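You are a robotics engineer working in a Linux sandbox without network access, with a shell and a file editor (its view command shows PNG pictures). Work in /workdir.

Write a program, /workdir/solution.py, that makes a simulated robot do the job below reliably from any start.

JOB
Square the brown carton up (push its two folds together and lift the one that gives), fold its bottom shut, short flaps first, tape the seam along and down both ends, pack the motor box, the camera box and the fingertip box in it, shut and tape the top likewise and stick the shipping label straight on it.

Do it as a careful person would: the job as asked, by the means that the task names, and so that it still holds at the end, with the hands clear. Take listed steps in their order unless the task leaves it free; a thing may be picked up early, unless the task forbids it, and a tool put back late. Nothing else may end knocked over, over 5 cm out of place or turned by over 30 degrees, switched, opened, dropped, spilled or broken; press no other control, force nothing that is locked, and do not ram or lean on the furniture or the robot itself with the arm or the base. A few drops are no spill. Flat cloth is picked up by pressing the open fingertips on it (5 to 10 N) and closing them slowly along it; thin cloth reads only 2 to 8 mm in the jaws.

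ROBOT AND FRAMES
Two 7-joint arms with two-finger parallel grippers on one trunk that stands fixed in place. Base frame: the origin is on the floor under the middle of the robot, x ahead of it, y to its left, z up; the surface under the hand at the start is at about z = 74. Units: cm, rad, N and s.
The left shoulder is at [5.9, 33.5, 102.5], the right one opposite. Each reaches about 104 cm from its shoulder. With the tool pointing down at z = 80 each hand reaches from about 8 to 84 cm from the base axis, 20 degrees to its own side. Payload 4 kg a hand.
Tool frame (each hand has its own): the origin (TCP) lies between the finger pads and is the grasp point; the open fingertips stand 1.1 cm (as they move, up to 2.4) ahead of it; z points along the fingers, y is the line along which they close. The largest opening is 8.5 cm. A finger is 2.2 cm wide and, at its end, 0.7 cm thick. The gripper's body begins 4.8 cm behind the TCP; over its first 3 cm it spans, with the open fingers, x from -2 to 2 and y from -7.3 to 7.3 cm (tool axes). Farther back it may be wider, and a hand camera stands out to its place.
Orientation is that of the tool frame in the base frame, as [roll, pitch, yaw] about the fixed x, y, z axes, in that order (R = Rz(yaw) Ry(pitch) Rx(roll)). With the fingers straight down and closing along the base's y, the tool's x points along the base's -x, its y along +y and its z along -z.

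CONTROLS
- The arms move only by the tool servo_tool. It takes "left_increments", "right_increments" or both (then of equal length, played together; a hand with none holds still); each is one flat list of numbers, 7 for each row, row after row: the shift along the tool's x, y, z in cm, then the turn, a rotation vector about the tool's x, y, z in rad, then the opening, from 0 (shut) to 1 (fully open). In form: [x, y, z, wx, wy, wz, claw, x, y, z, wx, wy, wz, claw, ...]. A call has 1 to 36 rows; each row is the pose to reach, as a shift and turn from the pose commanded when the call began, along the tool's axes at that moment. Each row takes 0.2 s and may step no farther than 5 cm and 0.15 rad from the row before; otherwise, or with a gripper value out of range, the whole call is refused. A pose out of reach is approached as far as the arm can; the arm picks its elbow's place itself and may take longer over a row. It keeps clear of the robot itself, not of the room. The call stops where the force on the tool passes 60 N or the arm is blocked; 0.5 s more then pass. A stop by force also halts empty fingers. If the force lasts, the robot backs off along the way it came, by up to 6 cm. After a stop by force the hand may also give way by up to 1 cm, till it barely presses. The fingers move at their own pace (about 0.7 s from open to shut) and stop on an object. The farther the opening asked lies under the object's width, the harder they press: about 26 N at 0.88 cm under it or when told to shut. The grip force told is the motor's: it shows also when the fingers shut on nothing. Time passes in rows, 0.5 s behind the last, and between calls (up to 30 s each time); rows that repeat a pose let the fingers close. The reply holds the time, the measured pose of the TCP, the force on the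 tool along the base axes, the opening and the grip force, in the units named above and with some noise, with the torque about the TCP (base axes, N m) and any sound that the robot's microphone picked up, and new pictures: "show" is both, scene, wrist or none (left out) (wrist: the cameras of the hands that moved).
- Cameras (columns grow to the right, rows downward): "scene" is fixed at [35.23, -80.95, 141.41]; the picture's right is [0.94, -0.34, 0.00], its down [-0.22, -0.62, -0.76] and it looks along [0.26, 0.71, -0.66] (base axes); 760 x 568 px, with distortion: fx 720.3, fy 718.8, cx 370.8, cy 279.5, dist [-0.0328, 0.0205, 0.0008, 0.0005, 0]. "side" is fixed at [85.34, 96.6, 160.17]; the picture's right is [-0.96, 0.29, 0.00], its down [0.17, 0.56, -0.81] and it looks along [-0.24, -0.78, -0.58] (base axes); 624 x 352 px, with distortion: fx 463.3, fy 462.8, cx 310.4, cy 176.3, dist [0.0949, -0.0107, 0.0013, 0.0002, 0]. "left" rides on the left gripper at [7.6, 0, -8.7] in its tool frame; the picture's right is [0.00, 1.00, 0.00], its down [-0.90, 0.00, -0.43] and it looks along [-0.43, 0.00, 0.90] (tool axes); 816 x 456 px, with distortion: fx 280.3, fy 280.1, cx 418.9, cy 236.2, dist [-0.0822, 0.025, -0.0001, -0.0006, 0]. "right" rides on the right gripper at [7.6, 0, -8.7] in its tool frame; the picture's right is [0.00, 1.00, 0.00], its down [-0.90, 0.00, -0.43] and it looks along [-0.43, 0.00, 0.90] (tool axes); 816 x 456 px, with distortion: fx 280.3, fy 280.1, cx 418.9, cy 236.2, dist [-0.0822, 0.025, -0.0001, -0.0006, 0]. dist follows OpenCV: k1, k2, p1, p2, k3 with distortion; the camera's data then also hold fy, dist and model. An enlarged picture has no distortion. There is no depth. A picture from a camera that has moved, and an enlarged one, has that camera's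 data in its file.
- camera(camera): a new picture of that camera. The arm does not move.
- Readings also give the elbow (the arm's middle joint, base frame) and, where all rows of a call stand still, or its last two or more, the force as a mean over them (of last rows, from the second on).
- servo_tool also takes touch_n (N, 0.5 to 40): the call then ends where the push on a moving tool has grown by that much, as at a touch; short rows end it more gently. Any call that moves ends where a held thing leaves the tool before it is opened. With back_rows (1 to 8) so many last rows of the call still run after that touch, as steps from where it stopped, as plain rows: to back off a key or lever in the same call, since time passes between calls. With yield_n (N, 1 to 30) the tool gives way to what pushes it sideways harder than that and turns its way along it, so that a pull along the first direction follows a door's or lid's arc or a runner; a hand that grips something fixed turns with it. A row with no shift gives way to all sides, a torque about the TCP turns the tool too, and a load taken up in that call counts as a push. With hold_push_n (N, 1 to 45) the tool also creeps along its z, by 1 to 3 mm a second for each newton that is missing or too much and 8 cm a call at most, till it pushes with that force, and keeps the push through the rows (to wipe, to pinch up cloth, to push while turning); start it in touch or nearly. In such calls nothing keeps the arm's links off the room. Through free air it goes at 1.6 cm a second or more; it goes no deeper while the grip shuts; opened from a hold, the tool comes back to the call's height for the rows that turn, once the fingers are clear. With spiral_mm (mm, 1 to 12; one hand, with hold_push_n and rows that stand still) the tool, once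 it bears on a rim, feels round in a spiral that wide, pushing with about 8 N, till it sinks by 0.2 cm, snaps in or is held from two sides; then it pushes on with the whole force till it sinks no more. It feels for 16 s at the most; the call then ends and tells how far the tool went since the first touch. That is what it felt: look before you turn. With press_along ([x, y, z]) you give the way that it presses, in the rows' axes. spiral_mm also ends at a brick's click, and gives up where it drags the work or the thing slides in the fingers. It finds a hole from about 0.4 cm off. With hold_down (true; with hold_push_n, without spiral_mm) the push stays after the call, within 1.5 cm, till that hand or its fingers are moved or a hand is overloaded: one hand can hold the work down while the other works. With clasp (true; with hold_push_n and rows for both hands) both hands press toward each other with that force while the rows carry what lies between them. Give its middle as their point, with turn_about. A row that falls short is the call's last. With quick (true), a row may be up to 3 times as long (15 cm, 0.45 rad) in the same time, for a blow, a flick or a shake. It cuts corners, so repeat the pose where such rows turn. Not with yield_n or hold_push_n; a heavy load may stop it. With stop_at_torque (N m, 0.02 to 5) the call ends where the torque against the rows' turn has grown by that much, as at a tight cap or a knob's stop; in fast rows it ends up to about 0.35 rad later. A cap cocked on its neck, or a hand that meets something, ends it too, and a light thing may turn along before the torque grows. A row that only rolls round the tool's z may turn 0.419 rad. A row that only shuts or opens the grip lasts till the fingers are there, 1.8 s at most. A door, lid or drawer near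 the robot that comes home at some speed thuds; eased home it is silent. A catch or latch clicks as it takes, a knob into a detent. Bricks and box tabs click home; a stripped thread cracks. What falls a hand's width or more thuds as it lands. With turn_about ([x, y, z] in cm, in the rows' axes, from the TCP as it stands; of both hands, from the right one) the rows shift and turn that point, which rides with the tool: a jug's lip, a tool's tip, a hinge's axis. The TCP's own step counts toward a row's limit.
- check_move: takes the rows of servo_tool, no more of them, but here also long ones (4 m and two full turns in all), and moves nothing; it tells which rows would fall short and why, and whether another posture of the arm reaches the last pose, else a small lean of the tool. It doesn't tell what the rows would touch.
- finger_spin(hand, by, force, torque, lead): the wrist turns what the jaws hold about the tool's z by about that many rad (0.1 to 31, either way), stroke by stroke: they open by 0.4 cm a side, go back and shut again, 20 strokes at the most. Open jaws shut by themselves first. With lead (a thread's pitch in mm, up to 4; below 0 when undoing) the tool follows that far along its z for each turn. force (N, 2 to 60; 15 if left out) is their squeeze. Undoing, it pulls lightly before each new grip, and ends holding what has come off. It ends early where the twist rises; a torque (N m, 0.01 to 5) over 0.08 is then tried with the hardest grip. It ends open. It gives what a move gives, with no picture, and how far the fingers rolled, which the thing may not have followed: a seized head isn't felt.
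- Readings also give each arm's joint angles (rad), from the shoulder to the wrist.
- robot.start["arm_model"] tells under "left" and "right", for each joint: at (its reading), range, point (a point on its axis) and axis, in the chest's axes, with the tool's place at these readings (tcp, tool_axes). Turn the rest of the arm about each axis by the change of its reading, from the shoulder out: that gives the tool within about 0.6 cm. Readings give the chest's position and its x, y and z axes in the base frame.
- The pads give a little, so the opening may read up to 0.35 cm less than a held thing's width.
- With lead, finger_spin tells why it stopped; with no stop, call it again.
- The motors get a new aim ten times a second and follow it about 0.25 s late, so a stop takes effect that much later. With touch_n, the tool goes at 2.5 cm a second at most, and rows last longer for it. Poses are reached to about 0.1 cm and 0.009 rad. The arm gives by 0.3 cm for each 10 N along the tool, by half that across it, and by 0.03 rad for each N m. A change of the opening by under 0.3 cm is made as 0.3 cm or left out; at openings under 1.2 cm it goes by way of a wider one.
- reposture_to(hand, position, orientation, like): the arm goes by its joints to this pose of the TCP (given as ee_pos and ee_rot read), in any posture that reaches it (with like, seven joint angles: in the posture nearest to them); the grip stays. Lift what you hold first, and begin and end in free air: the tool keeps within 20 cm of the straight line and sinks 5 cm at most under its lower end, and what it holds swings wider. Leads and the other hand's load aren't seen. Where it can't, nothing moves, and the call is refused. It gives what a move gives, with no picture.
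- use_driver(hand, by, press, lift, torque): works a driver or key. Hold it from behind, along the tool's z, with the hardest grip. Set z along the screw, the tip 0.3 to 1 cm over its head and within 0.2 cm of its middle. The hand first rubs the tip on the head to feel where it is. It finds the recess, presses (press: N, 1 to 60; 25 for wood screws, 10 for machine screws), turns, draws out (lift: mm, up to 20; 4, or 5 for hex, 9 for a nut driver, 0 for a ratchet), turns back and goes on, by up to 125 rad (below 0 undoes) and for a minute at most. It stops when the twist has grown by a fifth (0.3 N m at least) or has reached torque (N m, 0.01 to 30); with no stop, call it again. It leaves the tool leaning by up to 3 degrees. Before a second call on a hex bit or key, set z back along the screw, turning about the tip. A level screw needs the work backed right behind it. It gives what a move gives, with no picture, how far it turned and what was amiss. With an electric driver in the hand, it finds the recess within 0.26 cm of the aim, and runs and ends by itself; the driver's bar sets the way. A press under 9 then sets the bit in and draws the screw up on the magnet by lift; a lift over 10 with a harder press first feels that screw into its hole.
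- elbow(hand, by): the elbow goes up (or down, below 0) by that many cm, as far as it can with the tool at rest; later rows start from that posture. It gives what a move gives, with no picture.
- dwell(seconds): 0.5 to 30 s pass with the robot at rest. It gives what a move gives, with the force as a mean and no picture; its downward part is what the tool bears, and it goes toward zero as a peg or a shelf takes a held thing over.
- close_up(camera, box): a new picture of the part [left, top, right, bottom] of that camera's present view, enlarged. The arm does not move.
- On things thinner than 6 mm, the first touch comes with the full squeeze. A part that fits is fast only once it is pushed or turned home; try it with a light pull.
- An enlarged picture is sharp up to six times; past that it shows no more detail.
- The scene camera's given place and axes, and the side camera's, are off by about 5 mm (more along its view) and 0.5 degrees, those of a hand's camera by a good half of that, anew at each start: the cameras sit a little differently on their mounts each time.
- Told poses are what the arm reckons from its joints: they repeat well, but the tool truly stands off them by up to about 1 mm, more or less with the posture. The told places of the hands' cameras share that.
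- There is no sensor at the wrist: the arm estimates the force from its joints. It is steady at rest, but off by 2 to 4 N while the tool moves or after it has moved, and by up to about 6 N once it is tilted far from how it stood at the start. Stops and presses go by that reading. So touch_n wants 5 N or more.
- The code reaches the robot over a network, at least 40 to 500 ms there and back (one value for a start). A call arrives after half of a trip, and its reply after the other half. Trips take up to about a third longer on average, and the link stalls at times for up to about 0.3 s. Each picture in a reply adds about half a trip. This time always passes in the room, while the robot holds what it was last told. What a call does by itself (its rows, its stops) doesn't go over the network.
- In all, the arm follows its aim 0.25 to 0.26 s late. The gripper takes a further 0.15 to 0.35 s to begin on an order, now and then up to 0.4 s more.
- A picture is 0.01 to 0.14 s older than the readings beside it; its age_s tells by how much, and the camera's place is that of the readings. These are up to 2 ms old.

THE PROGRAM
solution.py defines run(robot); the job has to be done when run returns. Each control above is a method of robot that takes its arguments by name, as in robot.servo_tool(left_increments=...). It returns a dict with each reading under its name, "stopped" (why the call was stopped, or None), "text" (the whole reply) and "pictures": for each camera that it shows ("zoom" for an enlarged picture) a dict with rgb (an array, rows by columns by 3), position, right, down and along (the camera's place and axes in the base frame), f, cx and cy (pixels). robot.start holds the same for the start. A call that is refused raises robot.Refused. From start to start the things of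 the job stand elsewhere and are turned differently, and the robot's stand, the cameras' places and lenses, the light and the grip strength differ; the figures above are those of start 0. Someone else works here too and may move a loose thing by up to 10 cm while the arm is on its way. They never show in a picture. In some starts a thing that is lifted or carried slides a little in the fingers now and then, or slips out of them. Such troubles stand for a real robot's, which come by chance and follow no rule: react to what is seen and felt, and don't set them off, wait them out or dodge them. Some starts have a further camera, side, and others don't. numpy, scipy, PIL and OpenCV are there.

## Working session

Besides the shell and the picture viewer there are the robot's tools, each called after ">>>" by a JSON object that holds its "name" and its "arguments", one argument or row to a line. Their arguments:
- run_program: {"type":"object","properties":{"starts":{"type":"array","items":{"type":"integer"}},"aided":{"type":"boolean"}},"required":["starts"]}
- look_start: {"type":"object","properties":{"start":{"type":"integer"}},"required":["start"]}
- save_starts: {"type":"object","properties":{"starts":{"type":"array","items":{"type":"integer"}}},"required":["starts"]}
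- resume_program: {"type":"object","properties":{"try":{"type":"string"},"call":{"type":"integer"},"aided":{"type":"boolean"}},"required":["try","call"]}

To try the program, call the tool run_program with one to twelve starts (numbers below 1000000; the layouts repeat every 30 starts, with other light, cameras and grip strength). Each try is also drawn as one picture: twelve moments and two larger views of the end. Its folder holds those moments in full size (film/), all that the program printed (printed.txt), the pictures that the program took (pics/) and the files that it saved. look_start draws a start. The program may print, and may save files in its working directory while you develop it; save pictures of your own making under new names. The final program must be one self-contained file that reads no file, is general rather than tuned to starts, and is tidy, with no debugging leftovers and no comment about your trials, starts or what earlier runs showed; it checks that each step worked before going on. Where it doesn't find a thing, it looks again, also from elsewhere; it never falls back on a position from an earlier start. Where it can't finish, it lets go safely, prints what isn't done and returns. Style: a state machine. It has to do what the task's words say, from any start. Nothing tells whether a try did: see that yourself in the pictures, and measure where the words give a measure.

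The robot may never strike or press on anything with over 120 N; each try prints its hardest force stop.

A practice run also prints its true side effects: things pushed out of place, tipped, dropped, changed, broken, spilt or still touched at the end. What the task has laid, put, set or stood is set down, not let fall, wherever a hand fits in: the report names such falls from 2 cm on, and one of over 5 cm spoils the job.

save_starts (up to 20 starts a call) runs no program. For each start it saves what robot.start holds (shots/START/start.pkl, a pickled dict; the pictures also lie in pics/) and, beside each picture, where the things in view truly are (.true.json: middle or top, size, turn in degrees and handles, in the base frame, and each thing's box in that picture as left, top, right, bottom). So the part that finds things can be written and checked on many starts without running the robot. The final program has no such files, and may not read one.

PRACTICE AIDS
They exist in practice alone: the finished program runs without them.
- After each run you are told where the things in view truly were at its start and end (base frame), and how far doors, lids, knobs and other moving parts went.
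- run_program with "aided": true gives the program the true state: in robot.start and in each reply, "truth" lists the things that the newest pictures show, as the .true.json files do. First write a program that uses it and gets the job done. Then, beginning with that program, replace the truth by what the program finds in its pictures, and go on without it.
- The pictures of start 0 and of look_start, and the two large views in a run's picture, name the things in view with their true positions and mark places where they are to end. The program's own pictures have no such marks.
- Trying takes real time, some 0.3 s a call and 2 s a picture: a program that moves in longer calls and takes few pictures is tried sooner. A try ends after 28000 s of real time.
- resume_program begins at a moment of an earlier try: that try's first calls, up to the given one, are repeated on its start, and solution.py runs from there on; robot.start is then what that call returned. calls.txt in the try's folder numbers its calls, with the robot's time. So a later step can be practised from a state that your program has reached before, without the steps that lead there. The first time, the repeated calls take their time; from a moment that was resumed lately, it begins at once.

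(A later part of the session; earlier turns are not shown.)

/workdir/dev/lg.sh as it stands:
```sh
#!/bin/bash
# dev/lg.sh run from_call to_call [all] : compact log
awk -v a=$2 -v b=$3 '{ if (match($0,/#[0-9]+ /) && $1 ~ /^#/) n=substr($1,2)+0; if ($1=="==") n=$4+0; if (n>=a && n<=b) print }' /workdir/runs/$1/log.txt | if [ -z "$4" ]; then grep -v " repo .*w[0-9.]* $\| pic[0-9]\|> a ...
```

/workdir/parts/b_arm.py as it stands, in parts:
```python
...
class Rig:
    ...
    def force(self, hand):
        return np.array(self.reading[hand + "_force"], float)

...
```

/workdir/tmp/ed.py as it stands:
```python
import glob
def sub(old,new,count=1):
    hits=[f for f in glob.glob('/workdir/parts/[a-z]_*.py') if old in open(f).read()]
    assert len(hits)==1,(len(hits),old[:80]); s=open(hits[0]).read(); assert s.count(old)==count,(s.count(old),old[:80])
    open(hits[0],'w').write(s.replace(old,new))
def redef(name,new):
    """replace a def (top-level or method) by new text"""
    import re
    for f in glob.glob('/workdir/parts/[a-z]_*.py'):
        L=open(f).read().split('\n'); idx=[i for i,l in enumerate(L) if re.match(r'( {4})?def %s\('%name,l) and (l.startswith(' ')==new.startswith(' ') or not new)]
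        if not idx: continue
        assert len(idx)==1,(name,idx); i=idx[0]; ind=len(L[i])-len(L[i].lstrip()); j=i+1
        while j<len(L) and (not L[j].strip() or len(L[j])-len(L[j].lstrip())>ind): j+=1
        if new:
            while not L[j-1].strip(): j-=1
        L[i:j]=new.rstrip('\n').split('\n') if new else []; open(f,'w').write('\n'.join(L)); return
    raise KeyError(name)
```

```bash
cd /workdir && grep -n "^==" runs/041_start17/log.txt | awk '{printf "%s@%s ",$2,$4}'; echo; dev/lg.sh 041_start17 168 275
```

```text
survey@0 place_flat@15 open_up@15 square@25 square@41 square@59 square@75 square@94 turn@100 turn@128 fold_short@134 fold_short@147 fold_bottom@151 fold_bottom@161 fetch_gun@165 tape@174 return_gun@207 return_gun@224 check_tape@224 turn@232 turn@251 pack@255 stow@268 pack@278 stow@295 stow@303 stow@309 stow@315 
  #169 460s fetch_gun:5 S r[45.5,-62.4,93.4] F[0,0,1] w5.92 
  #170 461s fetch_gun:7 S r[45.4,-62.4,82.3] F[-0,1,2] w5.92 
  > see gun True Place(51 -59.6 10) true ([50.9,-59.6,76.9],10)
  #172 464s fetch_gun:11 S r[45.6,-62.4,77.4] F[-1,1,2] w5.92 
  #173 466s fetch_gun:12 S r[45.6,-62.3,77.4] F[-1,1,2] w2.20 
  #174 469s fetch_gun:16 S r[45.5,-62.4,99.3] F[0,0,-2] w2.20 
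== tape  call 174  t 469  cpu 49
  > measure_grip True Grip(-6 0.8 46)
  > plan left #3 cost 2
  > plan right #0 cost 0.8
  #179 491s tape:7 S l[46.1,-12.6,106.7] F[1,-1,0] w8.52 r[51.3,-37.7,119] F[1,0,-1] w2.20 
  > measure_grip True Grip(-6.1 0.7 46)
  #182 493s tape:12 S l[46.1,-12.7,106.7] F[0,-1,0] w8.48 
  #183 495s tape:12 S l[46,-12.8,96.6] F[1,-2,8] w8.56 
  #184 497s tape:12 S l[46.1,-12.9,94.9] F[1,2,20] w8.72 
  #185 500s tape:14 S r[51,-35.8,107] F[-0,0,-2] w2.20 
  #186 507s tape:15 S r[46.4,-16.9,113.9] F[2,-1,2] w2.20 heard: rip,rip,rip,rip 
  #187 508s tape:16 S l[46.1,-12.7,98.7] F[1,-1,-2] w8.48 STOP row 3 (left hand): the held thing left the tool; the commanded pose is now the measured one
  #188 510s tape:16 S l[46.1,-12.7,100.8] F[1,-1,-1] w8.48 
  #189 512s tape:16 S l[46.1,-12.7,100.7] F[1,-1,-1] w0.00 
  > plan left #4 cost 0.2
  #191 519s tape:16 S l[54.9,-12.2,100.8] F[-1,-2,-1] w0.00 
  #192 520s tape:16 S l[54.8,-12.2,97.1] F[-1,-2,-0] w0.00 
  #193 522s tape:16 S l[54.9,-12.2,95.8] F[-1,-0,14] w0.00 
  #194 525s tape:17 S r[41.8,1.8,110.3] F[-2,-1,4] w2.20 heard: rip,rip,rip 
  #195 527s tape:18 S l[54.9,-12.2,101.8] F[-1,-2,-2] w0.00 
  #196 528s tape:18 S l[54.9,-12.2,101.8] F[-1,-2,-2] w0.00 
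  > plan left #35 cost 3.8
  #200 541s tape:18 S l[49,-22.4,106.7] F[-1,-2,-0] w8.48 
  #201 543s tape:18 S l[49.1,-22.5,96.2] F[-0,-2,0] w8.52 
  #202 545s tape:18 S l[49,-22.5,95] F[1,-0,17] w8.56 
  #203 549s tape:19 S r[41.4,3.8,102.5] F[-1,5,-2] w2.20 heard: rip 
  #204 552s tape:20 S r[42.8,-2.4,107.2] F[-3,15,10] w2.32 
  #205 554s tape:21 S r[42.5,-0.7,106.3] F[0,-0,-2] w2.20 
  #206 556s tape:22 S r[42.2,0.2,121.3] F[-1,-0,-2] w2.20 heard: snap 
  #207 558s tape:23 S l[49,-22.5,106.6] F[0,-2,-2] w8.52 
== return_gun  call 207  t 558  cpu 51
  > measure_grip True Grip(-6 0.4 46)
  > plan right #0 cost 0.5
   REFUSED reposture_to it found no way there; nothing moved
   REFUSED reposture_to it found no way there; nothing moved
   REFUSED reposture_to it found no way there; nothing moved
  #217 584s return_gun:5 S r[45.3,-62.4,95.3] F[1,2,-2] w2.20 
  > measure_grip True Grip(-4.2 -1.6 23.2)
  #219 587s return_gun:8 S r[47.3,-62.1,77.8] F[-1,1,9] w2.20 
  #220 589s return_gun:9 S r[47.6,-62.3,77] F[-3,2,27] w2.20 
  #221 591s return_gun:10 S r[47.7,-62.3,77] F[1,1,1] w5.96 
  #222 593s return_gun:13 S r[47.7,-62.1,91.2] F[-0,0,1] w5.96 
return_gun: the right hand fell short
  #223 595s back_off:8 S l[49.6,-21.2,110.4] F[0,-1,-2] w8.52 
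  #224 598s back_off:8 S r[47,-62.3,109] F[-0,0,1] w5.96 
== return_gun  call 224  t 598  cpu 51
== check_tape  call 224  t 598  cpu 51
  > watch Carton(48 -20.1 13.8 90 93 90 87.2 90 0) true ([48,-20,88.2],14,'bbf:90 bw:91 fbf:90 ftf:1 lbf:93 ltf:1 lw:89 rbf:95 rtf:-1 rw:89')
  > tape_contrasts [0.89,0.91,0.57,0.54,0.53,0.51,0.49,0.48,0.49,0.42,0.4]
  > tape_shows True
  > tape_contrasts [0.89,0.91,0.57,0.54,0.53,0.51,0.49,0.48,0.49,0.42,0.4]
  > tape_shows True
  > see label True Place(59.8 9.6 -2.2) true ([59.7,9.4,81.5],-93)
  > see motor box True Place(34.8 15.3 7) true ([34.8,15.4,76],-173)
  > see camera box True Place(37.1 24.7 123.6) true ([37.1,24.5,75.7],124)
  > see fingertip box True Place(47.5 11.4 137) true ([47.4,11.3,75.5],-44)
  > see gun True Place(52.8 -59.6 10) true ([52.7,-59.5,76.9],10)
== turn  call 232  t 614  cpu 53
  > watch Carton(48 -20.1 13.8 90 93 0 0 0 1) true ([48,-20,88.2],14,'bbf:90 bw:91 fbf:90 ftf:1 lbf:93 ltf:1 lw:89 rbf:95 rtf:-1 rw:89')
  > station Carton(48 -20 16 0 93 0 0 0 1)
  > plan left #20 cost 1
  > plan right #0 cost 0.9
  #242 644s carry:2 S l[45,-3.8,101.6] F[2,-1,-2] w4.28 r[52,-36.3,102.4] F[0,1,1] w4.28 
  #245 646s carry:3 S l[45.1,-4.3,88.6] F[0,-2,1] w4.28 r[51.8,-35.8,89.4] F[-0,1,0] w4.28 
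  #246 648s carry:4 S l[45.9,-7,88.6] F[-3,12,0] w4.32 r[51.3,-33.5,89.3] F[3,-12,1] w4.28 
  #247 655s carry:6 S l[43.9,-7.3,84.9] F[-3,13,2] w4.36 r[50.6,-33.4,84.1] F[4,-7,2] w4.32 
  #248 656s carry:7 S l[43.8,-7.4,84.5] F[-3,11,8] w4.44 r[50.6,-33.6,83.4] F[4,-11,4] w4.32 
  #249 657s carry:8 S l[43.5,-6.1,84.4] F[0,-0,1] w4.04 r[50.9,-34.4,83.4] F[0,4,3] w4.28 STOP row 3 (left hand): the held thing left the tool; the commanded pose is now the measured one
  #250 659s carry:8 S l[43.1,-4.6,84.5] F[1,-2,0] w4.36 r[51.4,-35.8,83.6] F[0,4,2] w4.28 
  #251 660s carry:9 S l[43,-4.1,97.5] F[1,0,1] w4.36 r[51.5,-36.3,96.6] F[0,2,2] w4.28 
== turn  call 251  t 660  cpu 57
  > watch Carton(51.9 -18.7 16.1 -90 93 0 0 0 1) true ([47.8,-20,83.4],16,'bbf:90 btf:1 bw:91 fbf:90 ftf:1 lbf:92 ltf:1 lw:89 rbf:93 rtf:-1 rw:89')
== pack  call 255  t 668  cpu 58
  > see motor box True Place(34.9 15.4 7.4) true ([34.8,15.4,76],-173)
  > plan right #9 cost 1.5
  #262 687s pick:2 S r[33.7,15.2,91.8] F[0,-1,-1] w6.36 
  #263 689s pick:3 S r[33.8,15.3,84.8] F[-1,-1,1] w6.36 
  > see motor box True Place(35 15.4 7) true ([34.8,15.4,76],-173)
  #265 691s pick:7 S r[33.9,15.4,81.8] F[0,0,1] w6.36 
  #266 693s pick:8 S r[33.9,15.3,77.8] F[-1,-0,2] w6.36 
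  #267 695s pick:9 S r[33.9,15.3,77.8] F[-0,-0,3] w4.48 
  #268 697s pick:13 S r[33.8,15.3,91.8] F[-0,-0,-0] w4.48 
== stow  call 268  t 697  cpu 60
  > plan right #1 cost 3.7
  #274 708s set_down:3 S r[53.7,-14.7,79.8] F[-0,-0,-2] w4.52 
  #275 709s set_down:6 S r[53.6,-14.7,79.5] F[1,-1,0] w4.52 STOP row 3 (right hand): the force on the tool changed by as much as was asked; the commanded pose now lies on the row's line,as far along a
```

```bash
cd /workdir
for s in 17 0 7; do awk '/pic[0-9]/{p=$2} /measure_grip/{printf "%s:%s %s %s | ", p,$4,$5,$6} /> watch/{printf "[%s w %s] ",p,$6}' runs/041_start$s/log.txt; echo; done
```

```text
[pic12 w 0.0] [pic16 w 0.0] [pic20 w 0.0] [pic24 w 0.0] [pic28 w 0.0] [pic32 w 0.0] [pic36 w 90.0] [pic38 w 90.0] [pic42 w 90.0] [pic46 w 90.0] pic49:Grip(-6.0 0.8 46.0) | pic51:Grip(-6.1 0.7 46.0) | pic52:Grip(-6.0 0.4 46.0) | pic53:Grip(-4.2 -1.6 23.2) | [pic55 w 90.0] [pic59 w 90.0] [pic63 w -90.0] [pic70 w -90.0] 
[pic12 w 0.0] [pic16 w 0.0] [pic20 w 0.0] [pic24 w 0.0] [pic28 w 0.0] [pic32 w 90.0] [pic34 w 90.0] [pic38 w 90.0] [pic42 w 90.0] pic45:Grip(-6.0 0.7 45.0) | pic47:Grip(-6.2 0.8 45.5) | pic48:Grip(-6.2 0.7 45.5) | pic49:Grip(-6.2 1.1 45.8) | [pic51 w 90.0] [pic55 w 90.0] [pic59 w 0.0] [pic63 w -90.0] [pic72 w -90.0] [pic81 w -90.0] [pic85 w -90.0] [pic89 w -90.0] [pic93 w -90.0] [pic97 w -90.0] [pic101 w -90.0] [pic105 w -90.0] [pic109 w -90.0] [pic113 w -90.0] [pic117 w -90.0] [pic121 w -90.0] [pic125 w -90.0] [pic129 w -90.0] [pic133 w -90.0] 
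[pic12 w 0.0] [pic16 w 0.0] [pic20 w 0.0] [pic24 w 0.0] [pic28 w 90.0] [pic30 w 90.0] [pic34 w 90.0] [pic38 w 90.0] [pic42 w 90.0] pic45:Grip(-6.2 1.1 45.8) | pic47:Grip(-6.2 1.1 45.8) | pic48:Grip(-6.5 0.8 45.8) | pic49:Grip(-6.5 1.2 46.0) | [pic51 w 90.0] [pic55 w 90.0] [pic59 w 0.0] [pic63 w -90.0] [pic70 w -90.0] [pic77 w -90.0] [pic80 w -90.0] [pic83 w -90.0] [pic86 w -90.0] 
```

```bash
cd /workdir && grep "^==" runs/041_start0/log.txt | awk '{printf "%s@%s ",$2,$4}'; echo; W=150 dev/lg.sh 041_start0 250 400 | grep -v "pick:[237]\|see.*True"
```

```text
survey@0 place_flat@15 place_flat@24 open_up@28 square@39 square@55 square@73 square@91 turn@97 turn@111 fold_short@115 fold_short@126 fold_bottom@130 fold_bottom@139 fetch_gun@145 tape@154 return_gun@191 check_tape@204 turn@212 turn@228 turn@247 pack@251 stow@261 stow@268 pack@277 stow@291 stow@301 pack@309 pack@328 pack@347 pack@366 pack@385 pack@403 pack@421 pack@439 pack@456 pack@474 pack@491 pack@508 pack@525 pack@543 
  > watch Carton(49.4 -18.3 17.8 -90 90 0 0 0 1) true ([50,-18,79.2],16,'bbf:90 btf:-8 bw:91 fbf:90 ftf:1 lbf:93 ltf:13 lw:89 rbf:92 rtf:-0 rw:89')
== pack  call 251  t 680  cpu 105
  > plan left #13 cost 0.6
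  #259 697s pick:8 S l[42.9,14.5,77.8] F[-0,2,2] w6.36 
  #260 698s pick:9 S l[42.8,14.5,77.8] F[-0,2,2] w4.48 
  #261 701s pick:13 S l[42.8,14.5,91.7] F[2,1,-2] w4.48 
== stow  call 261  t 701  cpu 107
  > plan left #1 cost 2.8
  > confirm TROUBLE 
stow: the carton has been moved
  #267 710s back_off:8 S l[51.7,-14,110.9] F[-0,1,-2] w4.48 
  #268 712s back_off:8 S r[50.4,-43.7,110.3] F[1,-1,-2] w4.28 
== stow  call 268  t 712  cpu 107
  > plan left #1 cost 2.8
   REFUSED reposture_to it found no way there; nothing moved
  #273 719s set_down:3 S l[52.1,-16.1,79.7] F[-2,2,0] w4.48 
  #274 721s set_down:6 S l[52.1,-16,78.6] F[-2,2,4] w4.48 STOP row 4 (left hand): the force on the tool changed by as much as was asked; the commanded
  #275 722s set_down:9 S l[52.1,-16,78.6] F[-1,1,3] w5.45 
  #276 724s set_down:12 S l[52.2,-15.9,100] F[-0,2,-1] w5.45 
  > lies_inside motor box True Place(52.5 -16.5 20) true ([52.2,-16.3,76.7],-162)
== pack  call 277  t 724  cpu 107
  > watch Carton(49.3 -18.3 18.1 -90 90 0 0 0 1) true ([50,-18,79.2],16,'bbf:90 btf:-8 bw:91 ftf:1 lbf:90 ltf:13 lw:89 rbf:91 rtf:-0 rw:89')
  > plan left #13 cost 1
  #289 747s pick:8 S l[43,29.5,77.1] F[1,1,1] w6.84 
  #290 749s pick:9 S l[43,29.5,77.2] F[1,0,1] w5.00 
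  #291 751s pick:13 S l[43,29.4,91.1] F[-2,1,-1] w5.00 
== stow  call 291  t 751  cpu 109
  > plan left #0 cost 4
   REFUSED reposture_to it found no way there; nothing moved
   REFUSED reposture_to it found no way there; nothing moved
  > confirm TROUBLE 
stow: the carton has been moved
  #299 766s back_off:8 S l[44.6,-16.3,105.9] F[-0,1,0] w5.00 
  #300 768s back_off:8 S l[44.7,-16.3,105.7] F[-0,1,-0] w5.00 
  #301 770s back_off:8 S r[50.7,-45.9,110.3] F[0,-1,-2] w4.28 
== stow  call 301  t 770  cpu 110
  > plan left #0 cost 4.4
  #305 774s set_down:3 S l[44.6,-18.1,79.1] F[-1,-0,-0] w5.00 
  #306 775s set_down:6 S l[44.6,-18.1,77.9] F[0,0,2] w5.00 STOP row 4 (left hand): the force on the tool changed by as much as was asked; the commande
  #307 777s set_down:9 S l[44.6,-18.1,77.9] F[0,1,2] w5.92 
  #308 779s set_down:12 S l[44.6,-18,99.4] F[-0,0,-0] w5.92 
  > lies_inside camera box True Place(45 -18.5 20) true ([44.9,-18.2,76.4],15)
== pack  call 309  t 779  cpu 110
  > watch Carton(49.8 -18 16.1 -90 90 0 0 0 1) true ([50,-18,79.2],16,'bbf:90 btf:-8 bw:91 ftf:1 lbf:90 ltf:13 lw:89 rbf:91 rtf:-0 rw:89')
  > plan left #0 cost 0.2
  #321 803s pick:8 S l[45.1,21.4,76.8] F[1,1,-1] w5.92 
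  #322 805s pick:9 S l[45.1,21.3,76.8] F[1,1,-1] w4.00 
  #323 806s pick:13 S l[45.2,21.3,90.9] F[0,0,-2] w4.00 
  > plan left #2 cost 0.1
  #325 814s set_down:3 S l[40,6,77.9] F[-0,0,0] w4.00 
  #326 816s set_down:6 S l[40,6,76.8] F[-0,1,1] w4.00 STOP row 4 (left hand): the force on the tool changed by as much as was asked; the commanded pos
  #327 817s set_down:9 S l[40,6,76.8] F[-0,1,1] w5.40 
  #328 819s set_down:12 S l[39.9,6,90.8] F[1,1,-2] w5.40 
== pack  call 328  t 819  cpu 115
  > watch Carton(49.7 -18 15.1 -90 90 0 0 0 1) true ([50,-18,79.2],16,'btf:-8 bw:91 ftf:1 lbf:90 ltf:13 lw:89 rbf:91 rtf:-0 rw:89')
  > plan left #0 cost 0.1
  #340 837s pick:8 S l[40.1,5.8,76.7] F[-1,2,0] w5.80 
  #341 838s pick:9 S l[40.1,5.8,76.7] F[-1,2,0] w4.00 
  #342 840s pick:13 S l[40.1,5.9,90.8] F[-2,1,2] w4.00 
  > plan left #10 cost 0.1
  #344 843s set_down:3 S l[40,3,78] F[-0,1,-0] w4.00 
  #345 844s set_down:6 S l[40,2.9,76.7] F[1,0,2] w4.00 STOP row 4 (left hand): the force on the tool changed by as much as was asked; the commanded po
  #346 846s set_down:9 S l[40,2.9,76.7] F[1,0,2] w5.40 
  #347 848s set_down:12 S l[40,3,90.7] F[-0,1,-0] w5.40 
== pack  call 347  t 848  cpu 119
  > watch Carton(49.7 -18.2 14.8 -90 90 0 0 0 1) true ([50,-18,79.2],16,'btf:-8 bw:91 ftf:1 lbf:90 ltf:13 lw:89 rbf:91 rtf:-0 rw:89')
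  > plan left #0 cost 0.1
  #359 865s pick:8 S l[40.1,3,76.7] F[-1,2,1] w5.80 
  #360 867s pick:9 S l[40.1,3,76.7] F[-1,2,1] w4.00 
  #361 868s pick:13 S l[40.1,3,90.7] F[-1,2,-1] w4.00 
  > plan left #13 cost 0.1
  #363 871s set_down:3 S l[40,3,77.8] F[-1,1,1] w4.00 
  #364 873s set_down:6 S l[40,3,76.7] F[-2,1,2] w4.00 STOP row 4 (left hand): the force on the tool changed by as much as was asked; the commanded pos
  #365 875s set_down:9 S l[40.1,3,76.7] F[-2,1,0] w5.40 
  #366 876s set_down:12 S l[40,3,90.7] F[0,-1,0] w5.40 
== pack  call 366  t 876  cpu 124
  > watch Carton(49.7 -18.2 14.8 -90 90 0 0 0 1) true ([50,-18,79.2],16,'btf:-8 bw:91 ftf:1 lbf:90 ltf:13 lw:89 rbf:91 rtf:-0 rw:89')
  > plan left #0 cost 0.1
  #378 894s pick:8 S l[40.2,3,76.7] F[1,2,2] w5.80 
  #379 895s pick:9 S l[40.3,2.9,76.8] F[0,2,2] w4.00 
  #380 897s pick:13 S l[40.2,3,90.7] F[0,2,-2] w4.00 
  > plan left #2 cost 0.1
  #382 900s set_down:3 S l[40,6.1,77.8] F[-0,1,2] w4.00 
  #383 901s set_down:6 S l[40,6,76.8] F[-0,0,2] w4.00 STOP row 4 (left hand): the force on the tool changed by as much as was asked; the commanded pos
  #384 903s set_down:9 S l[40,6,76.8] F[0,0,1] w5.40 
  #385 905s set_down:12 S l[40,6,90.7] F[0,1,0] w5.40 
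== pack  call 385  t 905  cpu 128
  > watch Carton(49.7 -18.1 14.8 -90 90 0 0 0 1) true ([50,-18,79.2],16,'btf:-8 bw:91 ftf:1 lbf:90 ltf:13 lw:89 rbf:91 rtf:-0 rw:89')
  > plan left #0 cost 0.1
  #397 923s pick:8 S l[40.1,5.9,76.7] F[-0,1,1] w5.80 
  #398 925s pick:9 S l[40.1,5.9,76.7] F[-0,1,1] w4.00 
  #399 927s pick:13 S l[40.1,5.9,90.7] F[1,2,-1] w4.00 
  > plan left #2 cost 0.1
  #400 929s set_down:3 S l[40,6.1,77.9] F[0,0,1] w4.00 
```

```bash
cd /workdir && wc -l parts/*.py && cat mk.sh
```

```text
   144 parts/a_base.py
   385 parts/b_arm.py
   251 parts/c_vision.py
   194 parts/d_things.py
   245 parts/e_paths.py
   776 parts/f_job.py
  1995 total
#!/bin/bash
# ./mk.sh [statefile|-] [stop_at]   builds solution.py with the dev harness
cd /workdir; cat parts/[a-z]_*.py dev/harness.py > solution.py
if [ -n "$1" ] && [ "$1" != - ]; then python3 -c "import sys;print('RESUME =',repr(open(sys.argv[1]).read()))" $1 >> solution.py; fi
if [ -n "$2" ]; then echo "STOP_AT = '$2'" >> solution.py; fi
python3 -m py_compile solution.py && echo built
```

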